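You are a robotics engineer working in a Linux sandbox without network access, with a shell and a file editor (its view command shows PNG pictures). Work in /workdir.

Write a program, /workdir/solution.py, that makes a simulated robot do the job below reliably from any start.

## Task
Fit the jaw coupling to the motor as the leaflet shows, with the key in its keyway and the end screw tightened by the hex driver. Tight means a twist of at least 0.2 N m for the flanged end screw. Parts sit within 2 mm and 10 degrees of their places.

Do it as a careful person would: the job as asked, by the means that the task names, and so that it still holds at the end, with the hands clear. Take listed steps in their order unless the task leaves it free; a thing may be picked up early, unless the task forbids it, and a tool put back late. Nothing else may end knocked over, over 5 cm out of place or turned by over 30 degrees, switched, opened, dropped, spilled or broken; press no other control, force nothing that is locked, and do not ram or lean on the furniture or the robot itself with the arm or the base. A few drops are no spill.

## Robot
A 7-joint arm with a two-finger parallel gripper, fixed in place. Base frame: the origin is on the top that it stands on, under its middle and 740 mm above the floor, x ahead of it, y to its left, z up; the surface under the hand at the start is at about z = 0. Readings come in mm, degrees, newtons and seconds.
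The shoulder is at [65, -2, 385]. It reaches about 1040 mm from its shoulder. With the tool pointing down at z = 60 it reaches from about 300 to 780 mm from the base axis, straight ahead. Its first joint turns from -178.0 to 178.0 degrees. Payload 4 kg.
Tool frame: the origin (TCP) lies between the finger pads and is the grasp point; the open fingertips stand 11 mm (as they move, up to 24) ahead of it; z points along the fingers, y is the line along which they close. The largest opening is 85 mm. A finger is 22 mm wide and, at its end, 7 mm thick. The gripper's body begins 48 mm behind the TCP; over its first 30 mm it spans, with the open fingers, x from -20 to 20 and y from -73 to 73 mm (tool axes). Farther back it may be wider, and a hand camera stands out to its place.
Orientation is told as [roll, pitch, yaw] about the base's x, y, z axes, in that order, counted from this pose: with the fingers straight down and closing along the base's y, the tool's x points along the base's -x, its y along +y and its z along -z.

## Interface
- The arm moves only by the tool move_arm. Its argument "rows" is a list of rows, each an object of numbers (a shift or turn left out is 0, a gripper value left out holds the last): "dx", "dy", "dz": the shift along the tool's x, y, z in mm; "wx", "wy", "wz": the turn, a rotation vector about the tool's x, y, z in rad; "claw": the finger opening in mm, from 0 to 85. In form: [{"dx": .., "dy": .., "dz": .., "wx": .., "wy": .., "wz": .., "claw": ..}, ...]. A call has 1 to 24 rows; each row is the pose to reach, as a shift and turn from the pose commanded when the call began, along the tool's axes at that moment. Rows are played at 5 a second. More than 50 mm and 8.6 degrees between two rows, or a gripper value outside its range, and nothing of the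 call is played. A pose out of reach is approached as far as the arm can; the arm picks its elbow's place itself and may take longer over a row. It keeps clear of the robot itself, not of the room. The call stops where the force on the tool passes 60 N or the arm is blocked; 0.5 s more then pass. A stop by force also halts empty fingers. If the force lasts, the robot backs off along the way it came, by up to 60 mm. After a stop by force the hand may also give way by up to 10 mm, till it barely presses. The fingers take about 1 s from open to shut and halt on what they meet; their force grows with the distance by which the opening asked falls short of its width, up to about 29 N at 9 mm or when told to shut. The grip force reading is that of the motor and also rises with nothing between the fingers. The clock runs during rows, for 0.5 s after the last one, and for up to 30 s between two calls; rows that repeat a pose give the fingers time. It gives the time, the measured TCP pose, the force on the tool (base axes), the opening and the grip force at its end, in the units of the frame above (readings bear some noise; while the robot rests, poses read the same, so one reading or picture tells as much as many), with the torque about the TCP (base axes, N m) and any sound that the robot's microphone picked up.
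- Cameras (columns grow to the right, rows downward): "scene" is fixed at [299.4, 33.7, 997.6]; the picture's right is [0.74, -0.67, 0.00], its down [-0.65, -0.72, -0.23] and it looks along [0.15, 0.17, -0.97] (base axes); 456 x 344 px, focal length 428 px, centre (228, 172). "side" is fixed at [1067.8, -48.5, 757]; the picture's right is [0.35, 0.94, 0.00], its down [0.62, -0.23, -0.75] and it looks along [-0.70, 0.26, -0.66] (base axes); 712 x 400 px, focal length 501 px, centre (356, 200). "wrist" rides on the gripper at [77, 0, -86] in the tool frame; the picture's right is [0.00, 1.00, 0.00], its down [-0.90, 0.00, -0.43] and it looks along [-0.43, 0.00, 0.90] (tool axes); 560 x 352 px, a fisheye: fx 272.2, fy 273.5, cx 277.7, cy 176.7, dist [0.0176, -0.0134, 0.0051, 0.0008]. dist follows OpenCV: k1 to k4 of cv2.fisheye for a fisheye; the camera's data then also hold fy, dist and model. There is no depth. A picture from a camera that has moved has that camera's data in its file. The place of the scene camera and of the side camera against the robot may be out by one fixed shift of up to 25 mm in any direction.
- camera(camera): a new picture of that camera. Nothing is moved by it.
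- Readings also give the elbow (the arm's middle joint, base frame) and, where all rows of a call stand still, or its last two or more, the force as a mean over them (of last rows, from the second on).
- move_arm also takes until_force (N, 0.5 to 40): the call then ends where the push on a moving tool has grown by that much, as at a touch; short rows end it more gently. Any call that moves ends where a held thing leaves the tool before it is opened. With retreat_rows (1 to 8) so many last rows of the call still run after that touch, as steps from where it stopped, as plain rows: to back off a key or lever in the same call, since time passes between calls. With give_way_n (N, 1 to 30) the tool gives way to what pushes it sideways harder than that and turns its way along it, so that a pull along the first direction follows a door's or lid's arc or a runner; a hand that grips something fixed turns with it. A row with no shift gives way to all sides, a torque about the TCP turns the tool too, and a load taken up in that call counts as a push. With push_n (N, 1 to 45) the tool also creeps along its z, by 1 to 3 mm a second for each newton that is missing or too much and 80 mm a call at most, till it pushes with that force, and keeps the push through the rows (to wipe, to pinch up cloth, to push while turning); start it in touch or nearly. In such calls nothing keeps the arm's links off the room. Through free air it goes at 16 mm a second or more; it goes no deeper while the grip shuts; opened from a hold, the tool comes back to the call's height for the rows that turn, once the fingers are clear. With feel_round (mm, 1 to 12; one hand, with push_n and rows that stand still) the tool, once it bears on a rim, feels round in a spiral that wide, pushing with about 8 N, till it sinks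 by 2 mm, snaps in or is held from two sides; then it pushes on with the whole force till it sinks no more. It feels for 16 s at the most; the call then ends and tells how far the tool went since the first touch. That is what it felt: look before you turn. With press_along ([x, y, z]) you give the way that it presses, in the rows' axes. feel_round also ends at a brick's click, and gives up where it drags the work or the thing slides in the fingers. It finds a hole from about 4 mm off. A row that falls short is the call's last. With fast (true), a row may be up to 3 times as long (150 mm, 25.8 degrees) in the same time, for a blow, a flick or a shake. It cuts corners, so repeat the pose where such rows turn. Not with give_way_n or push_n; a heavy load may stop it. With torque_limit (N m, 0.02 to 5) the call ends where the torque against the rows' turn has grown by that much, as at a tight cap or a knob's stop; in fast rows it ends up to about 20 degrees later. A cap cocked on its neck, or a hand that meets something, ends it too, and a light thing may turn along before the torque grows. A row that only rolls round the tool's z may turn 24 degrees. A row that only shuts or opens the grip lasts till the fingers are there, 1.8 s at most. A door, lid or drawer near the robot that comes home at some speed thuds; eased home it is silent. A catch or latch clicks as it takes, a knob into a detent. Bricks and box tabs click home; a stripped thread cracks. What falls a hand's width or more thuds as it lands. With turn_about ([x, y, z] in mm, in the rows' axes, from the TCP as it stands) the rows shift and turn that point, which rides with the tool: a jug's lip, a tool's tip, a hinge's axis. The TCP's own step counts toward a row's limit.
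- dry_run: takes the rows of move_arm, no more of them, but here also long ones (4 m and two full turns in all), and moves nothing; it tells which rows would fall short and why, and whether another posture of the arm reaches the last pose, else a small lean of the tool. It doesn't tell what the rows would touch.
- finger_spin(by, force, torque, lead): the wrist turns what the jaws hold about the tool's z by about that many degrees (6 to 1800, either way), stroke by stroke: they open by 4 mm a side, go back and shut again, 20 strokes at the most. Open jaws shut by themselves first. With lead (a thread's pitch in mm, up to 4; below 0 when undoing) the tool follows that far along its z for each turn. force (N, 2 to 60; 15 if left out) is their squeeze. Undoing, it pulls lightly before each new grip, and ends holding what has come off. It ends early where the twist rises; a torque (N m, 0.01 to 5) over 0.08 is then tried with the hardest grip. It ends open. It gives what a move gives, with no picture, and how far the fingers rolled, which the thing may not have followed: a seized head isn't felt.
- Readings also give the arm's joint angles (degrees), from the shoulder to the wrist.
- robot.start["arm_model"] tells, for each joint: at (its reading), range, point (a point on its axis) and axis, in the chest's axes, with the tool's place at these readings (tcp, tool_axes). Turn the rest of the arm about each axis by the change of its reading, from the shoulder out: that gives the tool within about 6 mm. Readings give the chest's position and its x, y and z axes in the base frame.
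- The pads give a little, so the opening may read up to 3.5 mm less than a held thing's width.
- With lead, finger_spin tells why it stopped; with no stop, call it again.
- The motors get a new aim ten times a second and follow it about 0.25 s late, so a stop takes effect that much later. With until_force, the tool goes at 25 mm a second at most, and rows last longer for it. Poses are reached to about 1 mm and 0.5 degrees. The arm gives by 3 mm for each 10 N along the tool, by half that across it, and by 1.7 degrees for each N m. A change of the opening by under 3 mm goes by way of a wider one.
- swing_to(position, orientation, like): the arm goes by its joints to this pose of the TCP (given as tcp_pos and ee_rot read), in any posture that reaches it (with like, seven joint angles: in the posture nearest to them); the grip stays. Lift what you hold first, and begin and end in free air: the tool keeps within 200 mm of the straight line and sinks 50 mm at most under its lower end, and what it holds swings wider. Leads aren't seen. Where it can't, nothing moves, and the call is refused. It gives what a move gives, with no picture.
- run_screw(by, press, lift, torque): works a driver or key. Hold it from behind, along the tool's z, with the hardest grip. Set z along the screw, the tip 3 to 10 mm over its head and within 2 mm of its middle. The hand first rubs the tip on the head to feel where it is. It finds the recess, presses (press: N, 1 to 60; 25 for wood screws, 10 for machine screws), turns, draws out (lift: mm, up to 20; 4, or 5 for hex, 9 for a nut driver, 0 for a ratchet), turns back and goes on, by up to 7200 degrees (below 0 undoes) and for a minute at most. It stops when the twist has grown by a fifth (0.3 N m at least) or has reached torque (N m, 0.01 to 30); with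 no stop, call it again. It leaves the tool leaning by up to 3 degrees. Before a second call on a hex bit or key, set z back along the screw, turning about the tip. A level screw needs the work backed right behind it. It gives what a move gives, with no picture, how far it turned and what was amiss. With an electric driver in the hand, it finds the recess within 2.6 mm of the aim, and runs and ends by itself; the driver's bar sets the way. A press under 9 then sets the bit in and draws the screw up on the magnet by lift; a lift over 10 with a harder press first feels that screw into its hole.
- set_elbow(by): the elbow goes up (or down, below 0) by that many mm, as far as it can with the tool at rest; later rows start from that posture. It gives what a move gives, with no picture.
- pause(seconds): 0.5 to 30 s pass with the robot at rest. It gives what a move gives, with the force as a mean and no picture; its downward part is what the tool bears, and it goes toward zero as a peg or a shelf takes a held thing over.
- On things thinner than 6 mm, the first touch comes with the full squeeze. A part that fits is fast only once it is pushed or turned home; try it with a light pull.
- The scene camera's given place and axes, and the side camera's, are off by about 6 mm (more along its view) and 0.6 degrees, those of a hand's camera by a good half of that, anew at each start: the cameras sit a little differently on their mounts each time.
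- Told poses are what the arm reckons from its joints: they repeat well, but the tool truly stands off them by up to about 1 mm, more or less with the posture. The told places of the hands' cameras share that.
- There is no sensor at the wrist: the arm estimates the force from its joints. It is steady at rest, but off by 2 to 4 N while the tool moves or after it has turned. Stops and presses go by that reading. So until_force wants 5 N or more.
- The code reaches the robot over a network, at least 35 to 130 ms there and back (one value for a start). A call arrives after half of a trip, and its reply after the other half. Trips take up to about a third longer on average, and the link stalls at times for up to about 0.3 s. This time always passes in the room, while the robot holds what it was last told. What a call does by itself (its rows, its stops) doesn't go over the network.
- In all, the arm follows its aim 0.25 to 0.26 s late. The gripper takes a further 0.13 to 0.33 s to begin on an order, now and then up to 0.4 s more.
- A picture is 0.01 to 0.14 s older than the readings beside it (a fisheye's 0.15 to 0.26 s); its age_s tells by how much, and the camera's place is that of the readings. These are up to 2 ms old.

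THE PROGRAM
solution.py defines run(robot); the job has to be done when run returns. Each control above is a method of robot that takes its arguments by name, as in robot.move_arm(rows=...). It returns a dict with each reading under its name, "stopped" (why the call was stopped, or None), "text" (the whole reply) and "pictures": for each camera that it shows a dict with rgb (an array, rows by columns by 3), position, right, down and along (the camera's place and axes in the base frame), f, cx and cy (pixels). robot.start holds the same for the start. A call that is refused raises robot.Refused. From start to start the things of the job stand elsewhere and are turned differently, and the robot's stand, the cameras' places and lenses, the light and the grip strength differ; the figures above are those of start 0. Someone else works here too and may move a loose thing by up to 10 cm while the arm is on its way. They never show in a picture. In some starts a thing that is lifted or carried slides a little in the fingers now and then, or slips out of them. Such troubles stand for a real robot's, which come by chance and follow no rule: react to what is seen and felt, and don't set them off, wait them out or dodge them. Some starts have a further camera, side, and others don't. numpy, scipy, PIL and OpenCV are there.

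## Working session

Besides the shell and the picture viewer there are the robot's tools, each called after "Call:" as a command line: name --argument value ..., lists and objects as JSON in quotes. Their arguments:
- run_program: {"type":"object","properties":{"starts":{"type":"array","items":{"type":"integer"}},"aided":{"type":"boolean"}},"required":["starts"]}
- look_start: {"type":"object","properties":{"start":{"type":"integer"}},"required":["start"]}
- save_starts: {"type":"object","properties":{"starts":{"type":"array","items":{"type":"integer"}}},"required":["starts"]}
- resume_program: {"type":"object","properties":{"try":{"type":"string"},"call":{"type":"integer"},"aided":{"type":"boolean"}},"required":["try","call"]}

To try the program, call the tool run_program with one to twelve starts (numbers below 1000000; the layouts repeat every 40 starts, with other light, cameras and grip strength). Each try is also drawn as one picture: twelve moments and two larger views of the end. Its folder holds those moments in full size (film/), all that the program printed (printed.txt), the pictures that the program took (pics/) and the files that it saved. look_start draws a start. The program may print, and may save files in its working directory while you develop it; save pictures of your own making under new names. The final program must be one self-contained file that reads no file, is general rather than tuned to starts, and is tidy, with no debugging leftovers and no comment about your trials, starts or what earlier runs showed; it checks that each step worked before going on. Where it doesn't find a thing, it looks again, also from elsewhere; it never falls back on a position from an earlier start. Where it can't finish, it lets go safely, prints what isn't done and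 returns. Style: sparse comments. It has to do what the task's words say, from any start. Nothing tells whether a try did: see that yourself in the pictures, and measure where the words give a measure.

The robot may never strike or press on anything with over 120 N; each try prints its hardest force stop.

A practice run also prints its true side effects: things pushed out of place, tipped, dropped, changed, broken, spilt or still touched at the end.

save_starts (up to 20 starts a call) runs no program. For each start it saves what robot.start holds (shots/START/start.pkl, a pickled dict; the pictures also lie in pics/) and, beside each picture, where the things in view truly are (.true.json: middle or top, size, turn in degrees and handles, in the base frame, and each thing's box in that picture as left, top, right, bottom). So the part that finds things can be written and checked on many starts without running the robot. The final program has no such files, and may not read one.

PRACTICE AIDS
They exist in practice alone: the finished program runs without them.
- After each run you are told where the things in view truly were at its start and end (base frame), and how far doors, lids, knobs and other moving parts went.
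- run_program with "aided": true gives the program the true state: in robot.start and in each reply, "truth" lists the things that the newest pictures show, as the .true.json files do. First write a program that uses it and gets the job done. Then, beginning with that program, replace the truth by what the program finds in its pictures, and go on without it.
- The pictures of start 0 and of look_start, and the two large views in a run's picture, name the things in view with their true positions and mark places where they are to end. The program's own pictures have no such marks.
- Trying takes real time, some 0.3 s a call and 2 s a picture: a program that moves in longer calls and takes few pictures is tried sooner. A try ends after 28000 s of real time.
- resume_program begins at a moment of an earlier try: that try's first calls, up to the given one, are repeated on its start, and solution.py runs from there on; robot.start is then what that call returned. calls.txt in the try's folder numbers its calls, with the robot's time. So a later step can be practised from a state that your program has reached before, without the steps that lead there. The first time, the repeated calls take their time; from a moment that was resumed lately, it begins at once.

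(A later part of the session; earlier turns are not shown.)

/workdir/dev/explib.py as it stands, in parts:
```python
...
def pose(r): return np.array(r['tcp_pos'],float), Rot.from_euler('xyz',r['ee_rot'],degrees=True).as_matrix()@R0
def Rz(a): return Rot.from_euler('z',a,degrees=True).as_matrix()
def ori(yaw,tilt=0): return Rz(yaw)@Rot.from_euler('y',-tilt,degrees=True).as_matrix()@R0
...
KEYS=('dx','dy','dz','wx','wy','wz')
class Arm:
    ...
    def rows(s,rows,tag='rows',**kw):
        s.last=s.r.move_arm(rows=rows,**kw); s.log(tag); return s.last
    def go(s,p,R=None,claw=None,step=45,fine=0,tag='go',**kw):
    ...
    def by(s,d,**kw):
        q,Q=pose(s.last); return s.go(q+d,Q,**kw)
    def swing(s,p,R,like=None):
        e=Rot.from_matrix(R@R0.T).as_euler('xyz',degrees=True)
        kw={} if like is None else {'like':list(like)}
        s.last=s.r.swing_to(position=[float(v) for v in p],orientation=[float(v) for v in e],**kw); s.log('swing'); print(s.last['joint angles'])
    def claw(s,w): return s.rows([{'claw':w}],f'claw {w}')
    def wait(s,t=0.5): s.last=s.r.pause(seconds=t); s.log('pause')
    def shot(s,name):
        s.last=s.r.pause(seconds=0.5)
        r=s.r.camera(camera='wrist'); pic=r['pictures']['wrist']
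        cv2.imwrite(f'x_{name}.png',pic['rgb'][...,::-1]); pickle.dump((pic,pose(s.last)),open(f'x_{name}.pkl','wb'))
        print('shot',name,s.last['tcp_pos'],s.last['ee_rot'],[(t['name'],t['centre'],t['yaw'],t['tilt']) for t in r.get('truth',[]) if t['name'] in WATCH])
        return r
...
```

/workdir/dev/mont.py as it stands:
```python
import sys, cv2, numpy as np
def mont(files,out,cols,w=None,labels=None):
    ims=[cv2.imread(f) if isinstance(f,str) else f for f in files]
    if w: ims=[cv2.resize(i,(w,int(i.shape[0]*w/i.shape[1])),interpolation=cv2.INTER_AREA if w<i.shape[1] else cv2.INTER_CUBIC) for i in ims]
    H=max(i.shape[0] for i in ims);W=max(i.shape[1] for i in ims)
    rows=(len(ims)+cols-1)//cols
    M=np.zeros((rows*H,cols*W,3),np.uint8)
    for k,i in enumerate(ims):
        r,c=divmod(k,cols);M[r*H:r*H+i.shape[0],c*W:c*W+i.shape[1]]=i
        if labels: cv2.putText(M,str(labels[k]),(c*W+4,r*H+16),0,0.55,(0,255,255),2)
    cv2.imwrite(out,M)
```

View /tmp/m1.png

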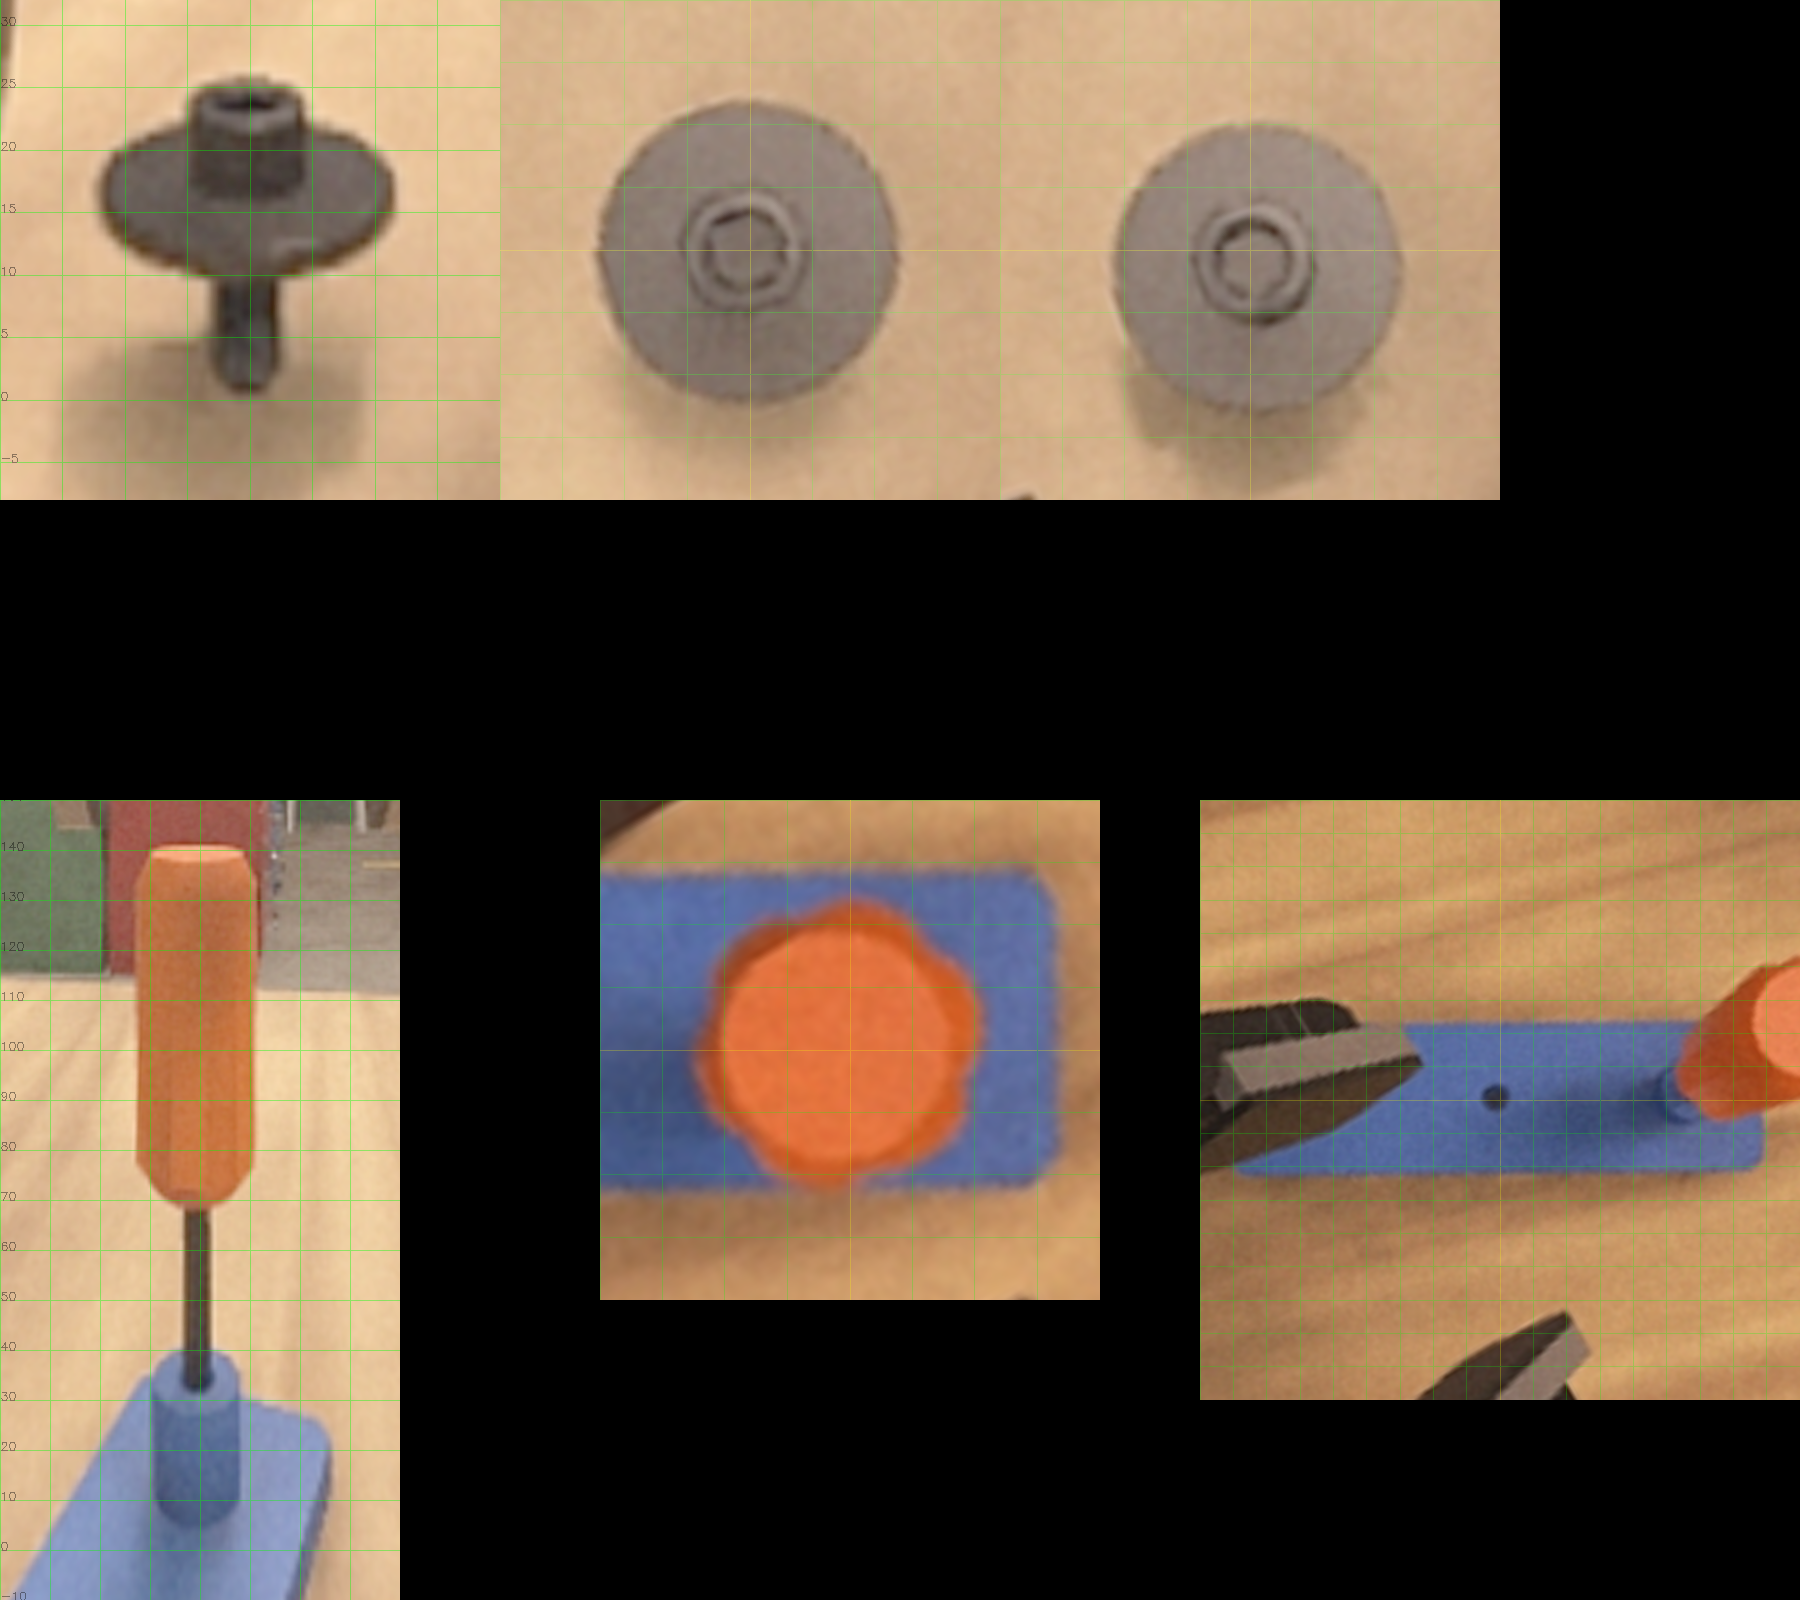

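```bash
cd /workdir; cat > dev/e4.py <<'E'
WATCH=['flanged end screw']
def run(robot):
    a=Arm(robot)
    M=np.array([549.8,210.3,0])
    az=np.degrees(np.arctan2(365,749-60))
    S=np.array([749,365,0])
    a.go([750,330,220],ori(az-180,-16),claw=24)
    R=ori(az-180,-16); G=S+[0,0,18.7]-R@[-6,0,25]
    a.go(G+[0,0,30],R,fine=1)
    a.go(G,R,fine=2); a.shot('s0')
    a.claw(0); a.shot('s1')
    q,Q=pose(a.last); tipT=Q.T@(S-q); up=Q.T@[0,0,1]; print(tipT,up)
    a.by([0,0,40]); a.by([-80,-40,150])
    R=Rz(-20)@Q
    a.go(M+[0,0,160]-R@tipT,R,fine=1); a.shot('s2')
    a.go(M+[0,0,147]-R@tipT,R,fine=2); a.shot('s3')
    a.go(M+[0,0,134]-R@tipT,R,step=1,until_force=6); a.wait(); a.shot('s4')
    q,Q=pose(a.last); print('tip',q+Q@tipT)
    a.claw(16); a.shot('s5')
    a.by([0,0,30]); a.shot('s6')
E
cat dev/explib.py dev/e4.py > solution.py; tail -1 runs/008_start0/calls.txt
```

```text
120 146.9 s camera
```

Call:
resume_program --try "runs/008_start0" --call 120 --aided true

```text
start 0: the program ran to its end; ended at 182 s after 32 calls; force stops 0; side effects: none; picture: runs/009_start0/film.png
truly, at the start (base frame, mm): motor hub middle [679.0, 181.0, 20.0], turned -7.0 degrees; shaft key middle [606.0, 124.0, 12.0], turned -127.0 degrees; coupling spider middle [467.0, 309.0, 8.0], turned -19.0 degrees; pump hub middle [265.0, 246.0, 20.0], turned -143.0 degrees; flanged end screw middle [749.0, 365.0, 11.0], turned -80.0 degrees; leaflet middle [440.0, 540.0, 133.0], turned -5.0 degrees
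truly, at the end (base frame, mm): motor hub middle [550.0, 210.0, 139.0], turned -1.0 degrees; coupling spider middle [467.0, 309.0, 8.0], turned -19.0 degrees; pump hub middle [265.0, 246.0, 20.0], turned -143.0 degrees; flanged end screw middle [550.0, 210.0, 147.0], turned -84.0 degrees; hex driver middle [864.0, 217.0, 71.0], turned -15.0 degrees; parts block middle [811.0, 231.0, 17.0], turned -15.0 degrees; leaflet middle [440.0, 540.0, 133.0], turned -5.0 degrees
go [750. 330. 220.] t 148.4 [749.8, 329.1, 219.2] [0.1, 16.2, -152.2] F [-1.3, 1.2, -2.3] T [-0.22, -0.4, -0.26] w 24.1 0.1 
go [748.01 364.47  74.39] t 151.6 [748.6, 364.7, 74.7] [-0.3, 16.2, -152.1] F [-1.5, 2.2, -2.7] T [-0.44, -0.41, -0.06] w 24.1 0.0 
go [748.01 364.47  44.39] t 154.1 [748.1, 363.5, 44.2] [0.0, 16.3, -152.0] F [-0.8, 1.5, -1.3] T [-0.33, -0.35, -0.17] w 24.1 0.1 
shot s0 [747.4, 363.8, 44.2] [0.0, 16.3, -152.0] [('flanged end screw', [749.0, 365.0, 11.0], -80.0, 0)]
claw 0 t 156.8 [747.3, 363.8, 44.1] [0.0, 16.2, -152.0] F [-0.4, 1.8, -0.4] T [-0.34, -0.26, -0.21] w 8.8 28.7 
     ['mean force: [-0.8, 1.47, -0.47]']
shot s1 [747.4, 363.8, 44.1] [0.0, 16.2, -152.0] [('flanged end screw', [750.0, 365.0, 12.0], -65.0, 1)]
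[-10.41  -0.31  42.9 ] [ 0.28  0.   -0.96]
go [747.4 363.8  84.1] t 159.8 [747.5, 363.9, 81.8] [-0.3, 16.1, -152.1] F [-1.2, 1.5, -1.7] T [-0.29, -0.48, -0.11] w 8.8 28.9 
go [667.5 323.9 231.8] t 162.1 [667.4, 325.4, 234.9] [-0.3, 16.1, -152.1] F [-1.1, 0.9, -1.8] T [-0.24, -0.53, -0.18] w 8.8 28.7 
go [547.89 209.72 204.1 ] t 165.2 [547.0, 209.5, 204.6] [-0.2, 16.5, -172.3] F [-0.7, 2.2, -2.1] T [-0.42, -0.35, -0.25] w 8.8 28.7 
shot s2 [547.1, 209.6, 204.3] [-0.2, 16.4, -172.3] [('flanged end screw', [550.0, 210.0, 172.0], -85.0, 1)]
go [547.89 209.72 191.1 ] t 169.8 [547.3, 209.3, 190.7] [-0.2, 16.5, -172.4] F [-0.9, 3.0, -0.7] T [-0.57, -0.31, -0.31] w 8.8 28.8 
shot s3 [547.4, 209.3, 190.7] [-0.2, 16.5, -172.4] [('flanged end screw', [550.0, 210.0, 159.0], -85.0, 1)]
go [547.89 209.72 178.1 ] t 174.3 [547.9, 209.5, 179.6] [0.1, 16.1, -171.8] F [0.3, -1.9, 1.1] T [0.38, 0.13, 0.15] w 8.8 28.8 
pause t 175.5 [547.9, 209.5, 179.6] [0.1, 16.1, -171.8] F [0.5, -2.0, 1.3] T [0.4, 0.15, 0.16] w 8.8 28.8 
     ['mean force: [0.42, -1.93, 1.21]']
shot s4 [547.9, 209.5, 179.6] [0.1, 16.1, -171.8] [('flanged end screw', [550.0, 210.0, 147.0], -84.0, 0)]
tip [549.75 210.   135.5 ]
claw 16 t 178.1 [547.9, 209.9, 178.9] [0.1, 16.2, -171.8] F [1.1, -1.0, 1.7] T [0.44, 0.08, 0.21] w 15.6 0.1 
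     ['mean force: [0.75, -1.74, 1.21]']
shot s5 [547.9, 209.7, 178.9] [0.1, 16.2, -171.8] [('flanged end screw', [550.0, 210.0, 147.0], -84.0, 0)]
go [547.9 209.7 208.9] t 180.4 [548.0, 209.6, 208.2] [0.1, 16.2, -171.8] F [-0.6, -2.3, -1.0] T [0.41, -0.14, 0.2] w 15.6 0.1 
shot s6 [548.0, 209.7, 208.0] [0.1, 16.1, -171.8] [('flanged end screw', [550.0, 210.0, 147.0], -84.0, 0)]
```

```bash
cd /workdir; cat > dev/e5.py <<'E'
WATCH=['flanged end screw','hex driver']
def turn(a,tipT,up,deg,down=0,step=8,**kw):
    n=int(np.ceil(abs(deg)/step));rows=[]
    for i in range(1,n+1):
        rows.append(dict(zip(KEYS,map(float,np.r_[-up*down*i/n,-up*np.radians(deg)*i/n]))))
    return a.rows(rows,f'turn {deg}',turn_about=[float(v) for v in tipT],**kw)
def run(robot):
    a=Arm(robot)
    M=np.array([549.8,210.3,0])
    az=np.degrees(np.arctan2(217,864-60))
    D=np.array([863.6,217.5,0])
    a.by([0,0,60],claw=45)
    R=ori(az-15,24)
    G=D+[0,0,118]-R@[0,0,6]
    a.swing(G+[-20,0,90],R,[az,60,0,30,0,65,160])
    a.go(G+[0,0,45],R,fine=1); a.shot('d0')
    a.go(G,R,fine=2); a.shot('d1')
    a.claw(0); a.shot('d2')
    q,Q=pose(a.last); tipT=Q.T@(D+[0,0,4]-q); up=Q.T@[0,0,1]; print(tipT,up)
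    a.by([0,0,45],step=10); a.shot('d3'); a.by([-80,0,130])
    R=Rz(-240)@Q
    a.swing(M+[0,0,200]-R@tipT,R,[23,40,0,70,0,65,-90])
    a.go(M+[0,0,163]-R@tipT,R,fine=2); a.shot('d4')
    a.go(M+[0,0,150]-R@tipT,R,step=1,until_force=6); a.wait(); a.shot('d5')
    q,Q=pose(a.last); print('tip',q+Q@tipT)
E
cat dev/explib.py dev/e5.py > solution.py; tail -1 runs/009_start0/calls.txt
```

```text
152 181.7 s camera
```

Call:
resume_program --try "runs/009_start0" --call 152 --aided true

```text
start 0: the program crashed; ended at 209 s after 19 calls; force stops 0; side effects: wc driver is still touched; picture: runs/010_start0/film.png
truly, at the start (base frame, mm): motor hub middle [679.0, 181.0, 20.0], turned -7.0 degrees; shaft key middle [606.0, 124.0, 12.0], turned -127.0 degrees; coupling spider middle [467.0, 309.0, 8.0], turned -19.0 degrees; pump hub middle [265.0, 246.0, 20.0], turned -143.0 degrees; flanged end screw middle [749.0, 365.0, 11.0], turned -80.0 degrees; leaflet middle [440.0, 540.0, 133.0], turned -5.0 degrees
truly, at the end (base frame, mm): motor hub middle [550.0, 210.0, 139.0], turned -1.0 degrees; coupling spider middle [467.0, 309.0, 8.0], turned -19.0 degrees; pump hub middle [265.0, 246.0, 20.0], turned -143.0 degrees; hex driver middle [784.0, 216.0, 246.0], turned -15.0 degrees; parts block middle [811.0, 231.0, 17.0], turned -15.0 degrees
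.7 268.1] t 183.3 [547.3, 209.8, 268.3] [0.0, 16.1, -171.8] F [0.2, -1.4, -1.6] T [0.44, -0.08, 0.16] w 44.9 0.1 
swing t 194.0 [841.2, 217.7, 212.9] [0.1, -23.8, -0.1] F [4.0, -2.6, 0.0] T [0.69, 1.03, 0.27] w 44.9 0.0 
[18.7, 65.6, 1.9, 35.8, 6.6, 56.1, 159.1]
go [861.16 217.5  168.48] t 196.0 [860.9, 217.1, 168.7] [0.1, -24.4, -0.1] F [5.0, -3.7, -0.2] T [0.82, 1.15, 0.38] w 44.9 0.0 
shot d0 [860.9, 217.1, 168.6] [0.1, -24.4, -0.1] [('flanged end screw', [550.0, 210.0, 147.0], -84.0, 0), ('hex driver', [864.0, 217.0, 71.0], -15.0, 0)]
go [861.16 217.5  123.48] t 200.1 [861.4, 217.6, 123.6] [-0.3, -24.2, 0.6] F [5.5, -4.7, -0.7] T [0.88, 1.16, 0.18] w 44.9 0.0 
shot d1 [861.3, 217.7, 122.8] [-0.3, -24.1, 0.6] [('flanged end screw', [550.0, 210.0, 147.0], -84.0, 0), ('hex driver', [864.0, 217.0, 71.0], -15.0, 0)]
claw 0 t 202.8 [861.3, 217.7, 123.0] [-0.3, -24.1, 0.6] F [5.7, -3.2, -0.6] T [0.66, 1.2, 0.12] w 23.1 28.8 
     ['mean force: [5.79, -2.87, -1.29]']
shot d2 [861.3, 217.7, 123.0] [-0.3, -24.1, 0.6] [('flanged end screw', [550.0, 210.0, 147.0], -84.0, 0), ('hex driver', [864.0, 217.0, 71.0], -15.0, 0)]
[ 46.49   0.35 109.57] [-0.41 -0.   -0.91]
go [861.3 217.7 168. ] t 205.9 [861.1, 217.2, 168.0] [-0.2, -24.1, 0.5] F [5.3, -3.2, -1.3] T [0.82, 1.18, 0.14] w 23.1 28.8 
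shot d3 [860.9, 217.3, 167.8] [-0.3, -24.1, 0.6] [('flanged end screw', [550.0, 210.0, 147.0], -84.0, 0), ('hex driver', [864.0, 217.0, 116.0], -15.0, 0)]
go [780.9 217.3 297.8] t 208.8 [780.3, 216.5, 297.6] [-0.3, -24.1, 0.6] F [5.2, -3.9, -1.1] T [0.86, 1.21, 0.32] w 23.1 28.8 
Traceback (most recent call last):
  File "solution.py", line 73, in run
    a.swing(M+[0,0,200]-R@tipT,R,[23,40,0,70,0,65,-90])
    ~~~~~~~^^^^^^^^^^^^^^^^^^^^^^^^^^^^^^^^^^^^^^^^^^^^
  File "solution.py", line 42, in swing
    s.last=s.r.swing_to(position=[float(v) for v in p],orientation=[float(v) for v in e],**kw); s.log('swing'); print(s.last['joint angles'])
           ~~~~~~~~~~~~^^^^^^^^^^^^^^^^^^^^^^^^^^^^^^^^^^^^^^^^^^^^^^^^^^^^^^^^^^^^^^^^^^^^^^^
Refused: it found no way there; nothing moved
```

```bash
cd /workdir/dev; python3 -c "
from mont import *
D='../runs/010_start0/'
n=['d2','d3','d4','d5']
mont([cv2.imread(f'{D}x_{s}.png')[40:,180:380] for s in n],'/tmp/m1.png',4,w=480,labels=n)
"
```

```text
[ WARN:0@0.019] global loadsave.cpp:275 findDecoder imread_('../runs/010_start0/x_d4.png'): can't open/read file: check file path/integrity
Traceback (most recent call last):
  File "<string>", line 5, in <module>
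    mont([cv2.imread(f'{D}x_{s}.png')[40:,180:380] for s in n],'/tmp/m1.png',4,w=480,labels=n)
          ~~~~~~~~~~~~~~~~~~~~~~~~~~~^^^^^^^^^^^^^
TypeError: 'NoneType' object is not subscriptable
```

View /tmp/m1.png

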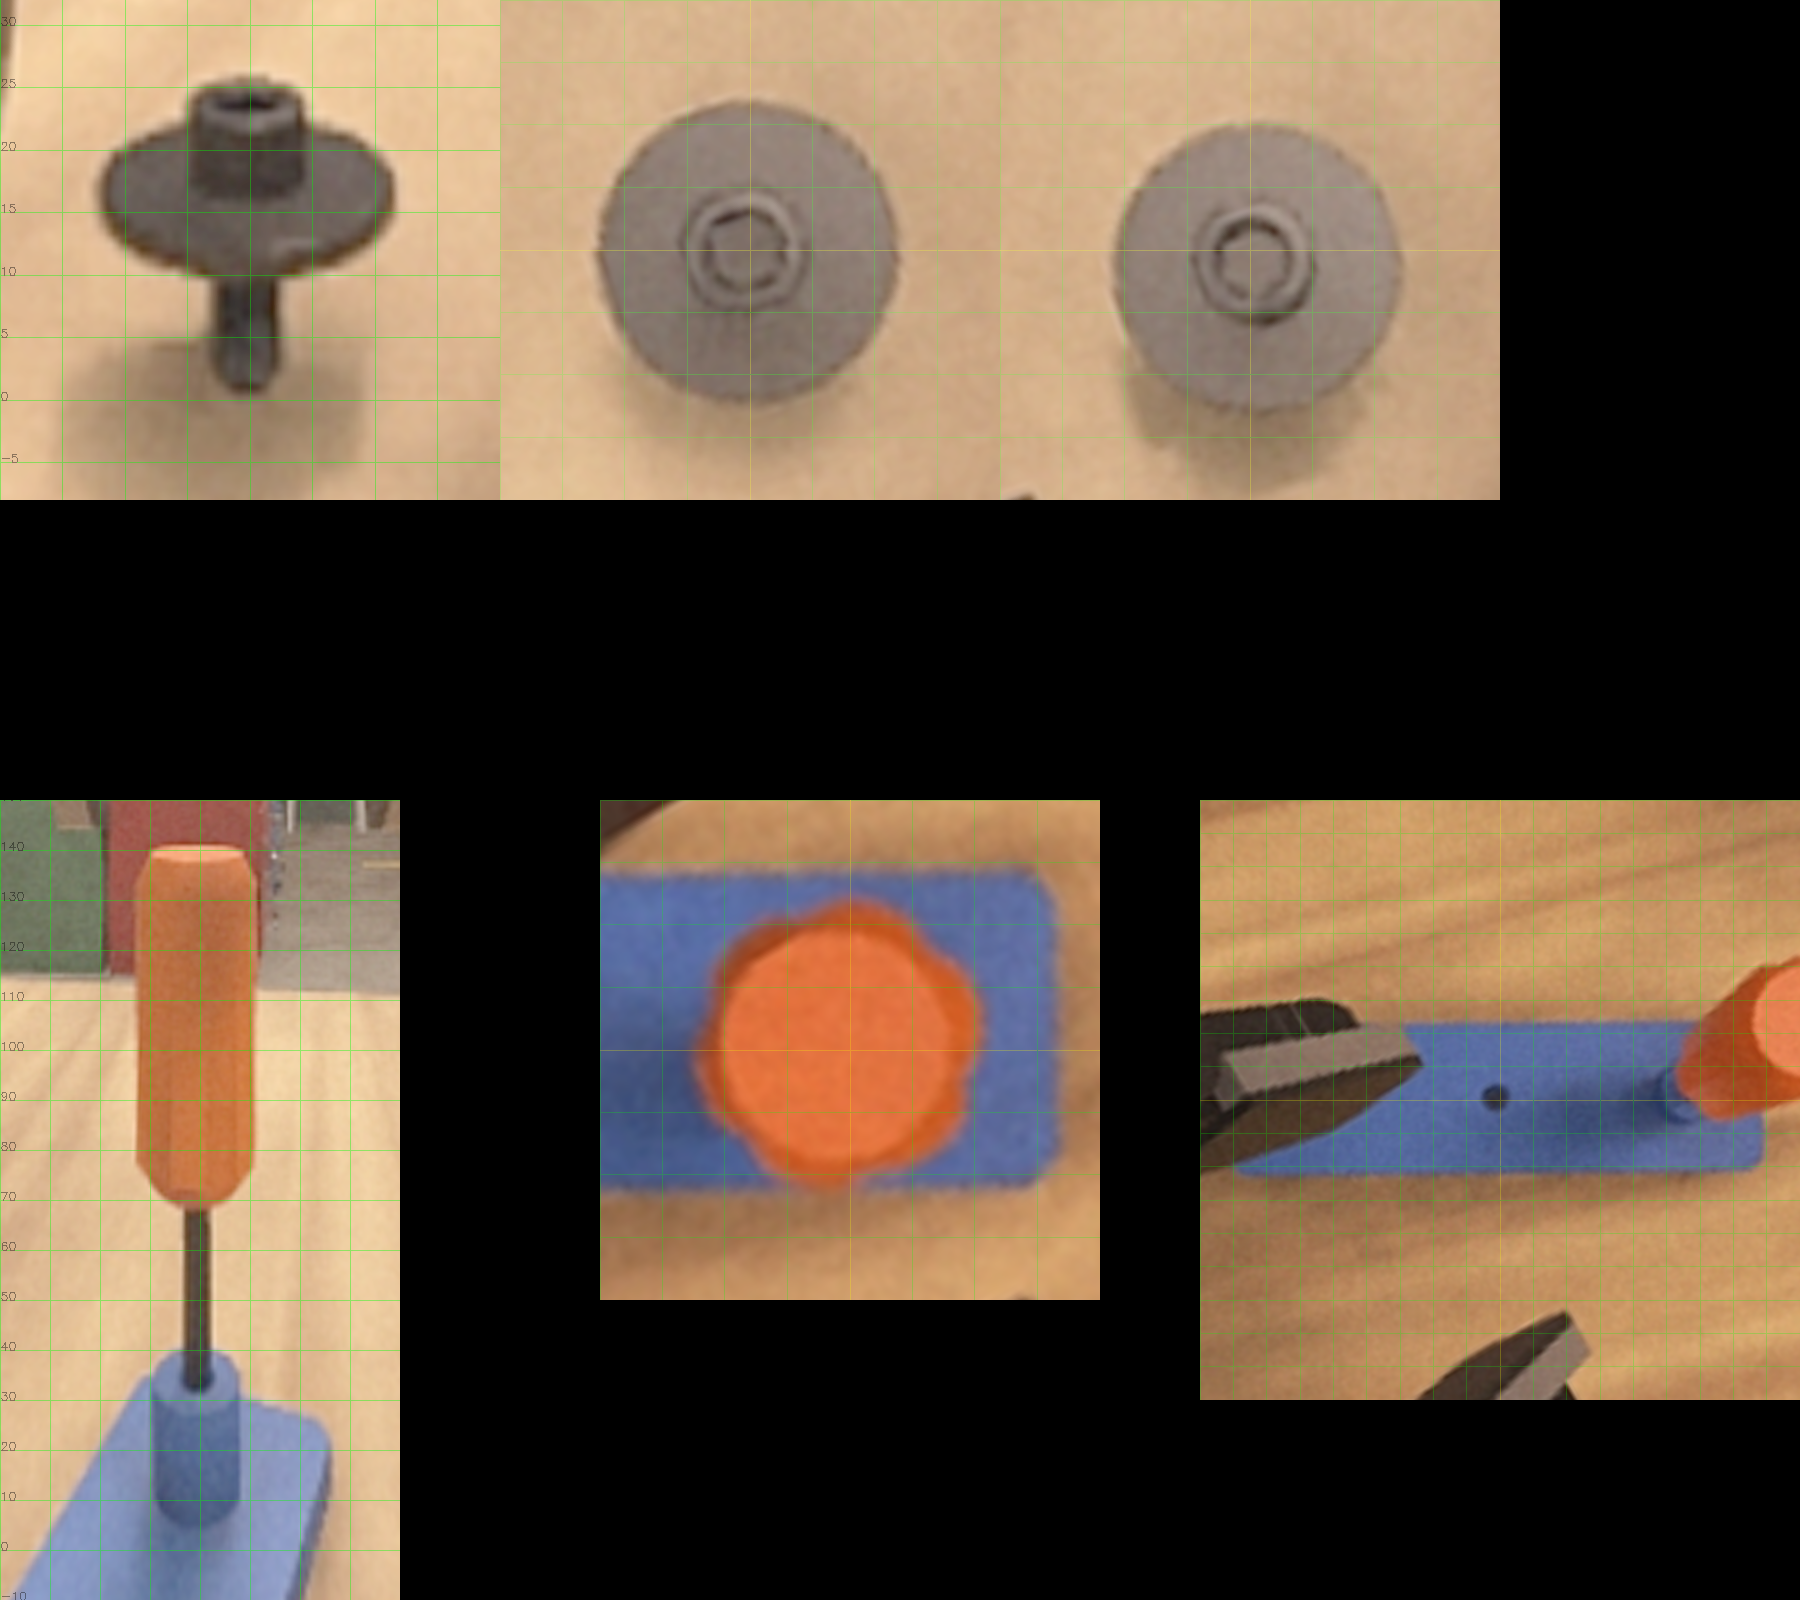

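```bash
cd /workdir; rm /tmp/m1.png; python3 - <<'E'
s=open('dev/e5.py').read()
s=s[:s.index('def run')]
open('dev/turn.py','w').write(s)
open('dev/e6.py','w').write('''
def run(robot):
    a=Arm(robot)
    M=np.array([549.8,210.3,0]); tipT=np.array([46.49,0.35,109.57]); up=np.array([-0.408,0,-0.913])
    q,Q=pose(a.last)
    a.go(M+[60,0,200]-Rz(-80)@Q@tipT,Rz(-80)@Q)
    R=Rz(-60)@Q
    a.go(M+[0,0,163]-R@tipT,R,fine=2); a.shot('d4')
    a.go(M+[0,0,150]-R@tipT,R,step=1,until_force=6); a.wait(); a.shot('d5')
    q,Q=pose(a.last); print('tip',q+Q@tipT)
    for i in range(6):
        turn(a,tipT,up,40,push_n=6,press_along=[float(v) for v in -up])
        q,Q=pose(a.last); print('tip',q+Q@tipT,a.last['joint angles']); a.shot(f't{i}')
''')
E
cat dev/explib.py dev/turn.py dev/e6.py > solution.py; tail -2 runs/010_start0/calls.txt
```

```text
169 207.2 s camera
170 208.8 s move_arm
```

Call:
resume_program --try "runs/010_start0" --call 170 --aided true

```text
start 0: the program ran to its end; ended at 240 s after 28 calls; force stops 0; side effects: wc driver is still touched; picture: runs/011_start0/film.png
truly, at the start (base frame, mm): motor hub middle [679.0, 181.0, 20.0], turned -7.0 degrees; shaft key middle [606.0, 124.0, 12.0], turned -127.0 degrees; coupling spider middle [467.0, 309.0, 8.0], turned -19.0 degrees; pump hub middle [265.0, 246.0, 20.0], turned -143.0 degrees; flanged end screw middle [749.0, 365.0, 11.0], turned -80.0 degrees; leaflet middle [440.0, 540.0, 133.0], turned -5.0 degrees
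truly, at the end (base frame, mm): motor hub middle [550.0, 210.0, 139.0], turned -1.0 degrees; coupling spider middle [467.0, 309.0, 8.0], turned -19.0 degrees; pump hub middle [265.0, 246.0, 20.0], turned -143.0 degrees; flanged end screw middle [550.0, 210.0, 147.0], turned 84.0 degrees; hex driver middle [551.0, 210.0, 221.0], turned 45.0 degrees; parts block middle [811.0, 231.0, 17.0], turned -15.0 degrees; leaflet middle [440.0, 540.0, 133.0], turned -5.0 degrees
ool changed by as much as was asked; the commanded pose now lies on the row's line, as far along as the tool got
pause t 220.1 [549.0, 212.6, 276.4] [-0.4, -24.1, -59.4] F [-0.1, 0.8, 1.9] T [-0.06, -0.09, -0.05] w 23.1 29.0 
     ['mean force: [-0.14, 0.61, 1.94]']
shot d5 [549.0, 212.6, 276.4] [-0.4, -24.1, -59.4] [('flanged end screw', [550.0, 210.0, 147.0], -84.0, 0), ('hex driver', [550.0, 210.0, 224.0], -75.0, 0)]
tip [549.82 210.41 157.4 ]
turn 40 t 223.2 [550.1, 213.1, 273.9] [0.0, -24.3, -99.5] F [-1.8, 1.9, 2.7] T [-0.37, -0.45, 0.16] w 23.1 28.9 
tip [550.   210.36 154.91] [46.8, 50.8, 30.7, 61.5, -3.1, 85.9, 57.7]
shot t0 [550.1, 213.0, 273.9] [0.0, -24.3, -99.5] [('flanged end screw', [550.0, 210.0, 147.0], -84.0, 0), ('hex driver', [550.0, 210.0, 222.0], -115.0, 0)]
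turn 40 t 226.2 [551.6, 212.4, 273.8] [0.2, -24.3, -139.7] F [-0.8, 0.9, 5.9] T [-0.24, -0.41, -0.01] w 23.1 28.8 
tip [550.   210.08 154.81] [37.7, 58.1, 33.3, 46.1, -17.1, 103.4, 26.7]
shot t1 [551.8, 212.1, 273.7] [0.0, -24.3, -139.7] [('flanged end screw', [550.0, 210.0, 147.0], -115.0, 0), ('hex driver', [550.0, 210.0, 222.0], -155.0, 0)]
turn 40 t 229.2 [553.1, 210.8, 273.7] [0.3, -24.4, -180.0] F [-1.5, 0.6, 4.5] T [-0.41, -0.34, -0.04] w 23.1 28.3 
tip [550.18 209.88 154.71] [30.5, 58.0, 34.7, 46.9, -31.3, 105.9, -5.6]
shot t2 [553.1, 210.7, 273.7] [0.2, -24.4, -179.9] [('flanged end screw', [550.0, 210.0, 147.0], -156.0, 0), ('hex driver', [550.0, 210.0, 222.0], 165.0, 0)]
turn 40 t 232.2 [552.8, 208.9, 273.6] [0.6, -24.3, 140.1] F [-0.6, 0.7, 7.2] T [-0.11, -0.15, -0.04] w 23.1 28.6 
tip [549.76 209.49 154.62] [29.3, 51.4, 38.4, 63.8, -43.1, 94.9, -32.4]
shot t3 [552.8, 208.7, 273.6] [0.5, -24.4, 140.0] [('flanged end screw', [550.0, 210.0, 147.0], 165.0, 0), ('hex driver', [551.0, 210.0, 221.0], 125.0, 1)]
turn 40 t 235.2 [551.3, 208.0, 273.6] [0.4, -24.0, 99.9] F [-1.5, -0.8, 5.7] T [0.05, -0.21, -0.22] w 23.1 28.5 
tip [549.84 209.87 154.6 ] [34.6, 42.6, 44.9, 85.5, -53.5, 77.5, -56.7]
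shot t4 [551.2, 208.0, 273.6] [0.4, -24.0, 99.9] [('flanged end screw', [550.0, 210.0, 147.0], 124.0, 0), ('hex driver', [551.0, 210.0, 221.0], 85.0, 1)]
turn 40 t 238.3 [549.8, 208.2, 273.4] [0.3, -23.8, 60.2] F [-1.2, -0.1, 3.3] T [0.1, -0.09, 0.03] w 23.1 28.5 
tip [549.83 210.12 154.39] [47.8, 36.0, 53.7, 102.8, -61.7, 57.7, -85.7]
shot t5 [549.7, 208.2, 273.4] [0.2, -23.8, 60.2] [('flanged end screw', [550.0, 210.0, 147.0], 84.0, 0), ('hex driver', [551.0, 210.0, 221.0], 45.0, 1)]
```

```bash
cd /workdir; ls; ls dev runs; cat dev/explib.py dev/turn.py dev/e6.py
```

```text
dev
pics
runs
shots
solution.py
start0
dev:
ba0.py
corr0.npy
e1.py
e2.py
e3.py
e4.py
e5.py
e6.py
explib.py
f1.py
fit0.py
geo.py
kin.py
lay.py
mont.py
o1.py
o2.py
summ.py
turn.py

runs:
002_start1
004_start0
005_start0
006_start0
007_start0
008_start0
009_start0
010_start0
011_start0
import numpy as np, cv2, pickle
from scipy.spatial.transform import Rotation as Rot
np.set_printoptions(precision=2,suppress=True,linewidth=160)
R0=np.diag([-1.,1,-1])
def pose(r): return np.array(r['tcp_pos'],float), Rot.from_euler('xyz',r['ee_rot'],degrees=True).as_matrix()@R0
def Rz(a): return Rot.from_euler('z',a,degrees=True).as_matrix()
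def ori(yaw,tilt=0): return Rz(yaw)@Rot.from_euler('y',-tilt,degrees=True).as_matrix()@R0
def tip(w): return 11+np.sqrt(57.15**2-(w/2-5)**2)-43.1
KEYS=('dx','dy','dz','wx','wy','wz')
class Arm:
    def __init__(s,robot):
        s.r=robot; s.last=robot.start
        if 'tcp_pos' not in s.last: s.last=robot.pause(seconds=0.5)
    def log(s,tag,full=False):
        L=s.last
        print(tag,'t',L['t'],L['tcp_pos'],L['ee_rot'],'F',L['ft_force'],'T',L['ft_torque'],'w',L['width'],L['grip_force'],L['stopped'] or '')
        ex=[l for l in L['text'].split('\n') if not l.startswith(('t:','tcp_pos','ee_rot','ft_','width','grip_force','joint','elbow','chest','stops so','stopped'))]
        if ex: print('    ',ex)
    def rows(s,rows,tag='rows',**kw):
        s.last=s.r.move_arm(rows=rows,**kw); s.log(tag); return s.last
    def go(s,p,R=None,claw=None,step=45,fine=0,tag='go',**kw):
        p=np.array(p,float); q,Q=pose(s.last)
        if R is None: R=Q
        d=Q.T@(p-q); w=Rot.from_matrix(Q.T@R).as_rotvec()
        n=int(max(1,np.ceil(np.linalg.norm(d)/step),np.ceil(np.degrees(np.linalg.norm(w))/8)))
        if n>24:
            s.go((p+q)/2,Q@Rot.from_rotvec(w/2).as_matrix(),claw,step,**kw); return s.go(p,R,claw,step,fine,tag,**kw)
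        rows=[]
        for i in range(1,n+1):
            t=i/n; row=dict(zip(KEYS,map(float,np.r_[d*t,w*t])))
            if claw is not None: row['claw']=claw
            rows.append(row)
        s.last=s.r.move_arm(rows=rows,**kw)
        if fine: return s.go(p,R,fine=fine-1,tag=tag)
        s.log(f'{tag} {p}')
        return s.last
    def by(s,d,**kw):
        q,Q=pose(s.last); return s.go(q+d,Q,**kw)
    def swing(s,p,R,like=None):
        e=Rot.from_matrix(R@R0.T).as_euler('xyz',degrees=True)
        kw={} if like is None else {'like':list(like)}
        s.last=s.r.swing_to(position=[float(v) for v in p],orientation=[float(v) for v in e],**kw); s.log('swing'); print(s.last['joint angles'])
    def claw(s,w): return s.rows([{'claw':w}],f'claw {w}')
    def wait(s,t=0.5): s.last=s.r.pause(seconds=t); s.log('pause')
    def shot(s,name):
        s.last=s.r.pause(seconds=0.5)
        r=s.r.camera(camera='wrist'); pic=r['pictures']['wrist']
        cv2.imwrite(f'x_{name}.png',pic['rgb'][...,::-1]); pickle.dump((pic,pose(s.last)),open(f'x_{name}.pkl','wb'))
        print('shot',name,s.last['tcp_pos'],s.last['ee_rot'],[(t['name'],t['centre'],t['yaw'],t['tilt']) for t in r.get('truth',[]) if t['name'] in WATCH])
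        return r
WATCH=[]
WATCH=['flanged end screw','hex driver']
def turn(a,tipT,up,deg,down=0,step=8,**kw):
    n=int(np.ceil(abs(deg)/step));rows=[]
    for i in range(1,n+1):
        rows.append(dict(zip(KEYS,map(float,np.r_[-up*down*i/n,-up*np.radians(deg)*i/n]))))
    return a.rows(rows,f'turn {deg}',turn_about=[float(v) for v in tipT],**kw)

def run(robot):
    a=Arm(robot)
    M=np.array([549.8,210.3,0]); tipT=np.array([46.49,0.35,109.57]); up=np.array([-0.408,0,-0.913])
    q,Q=pose(a.last)
    a.go(M+[60,0,200]-Rz(-80)@Q@tipT,Rz(-80)@Q)
    R=Rz(-60)@Q
    a.go(M+[0,0,163]-R@tipT,R,fine=2); a.shot('d4')
    a.go(M+[0,0,150]-R@tipT,R,step=1,until_force=6); a.wait(); a.shot('d5')
    q,Q=pose(a.last); print('tip',q+Q@tipT)
    for i in range(6):
        turn(a,tipT,up,40,push_n=6,press_along=[float(v) for v in -up])
        q,Q=pose(a.last); print('tip',q+Q@tipT,a.last['joint angles']); a.shot(f't{i}')
```

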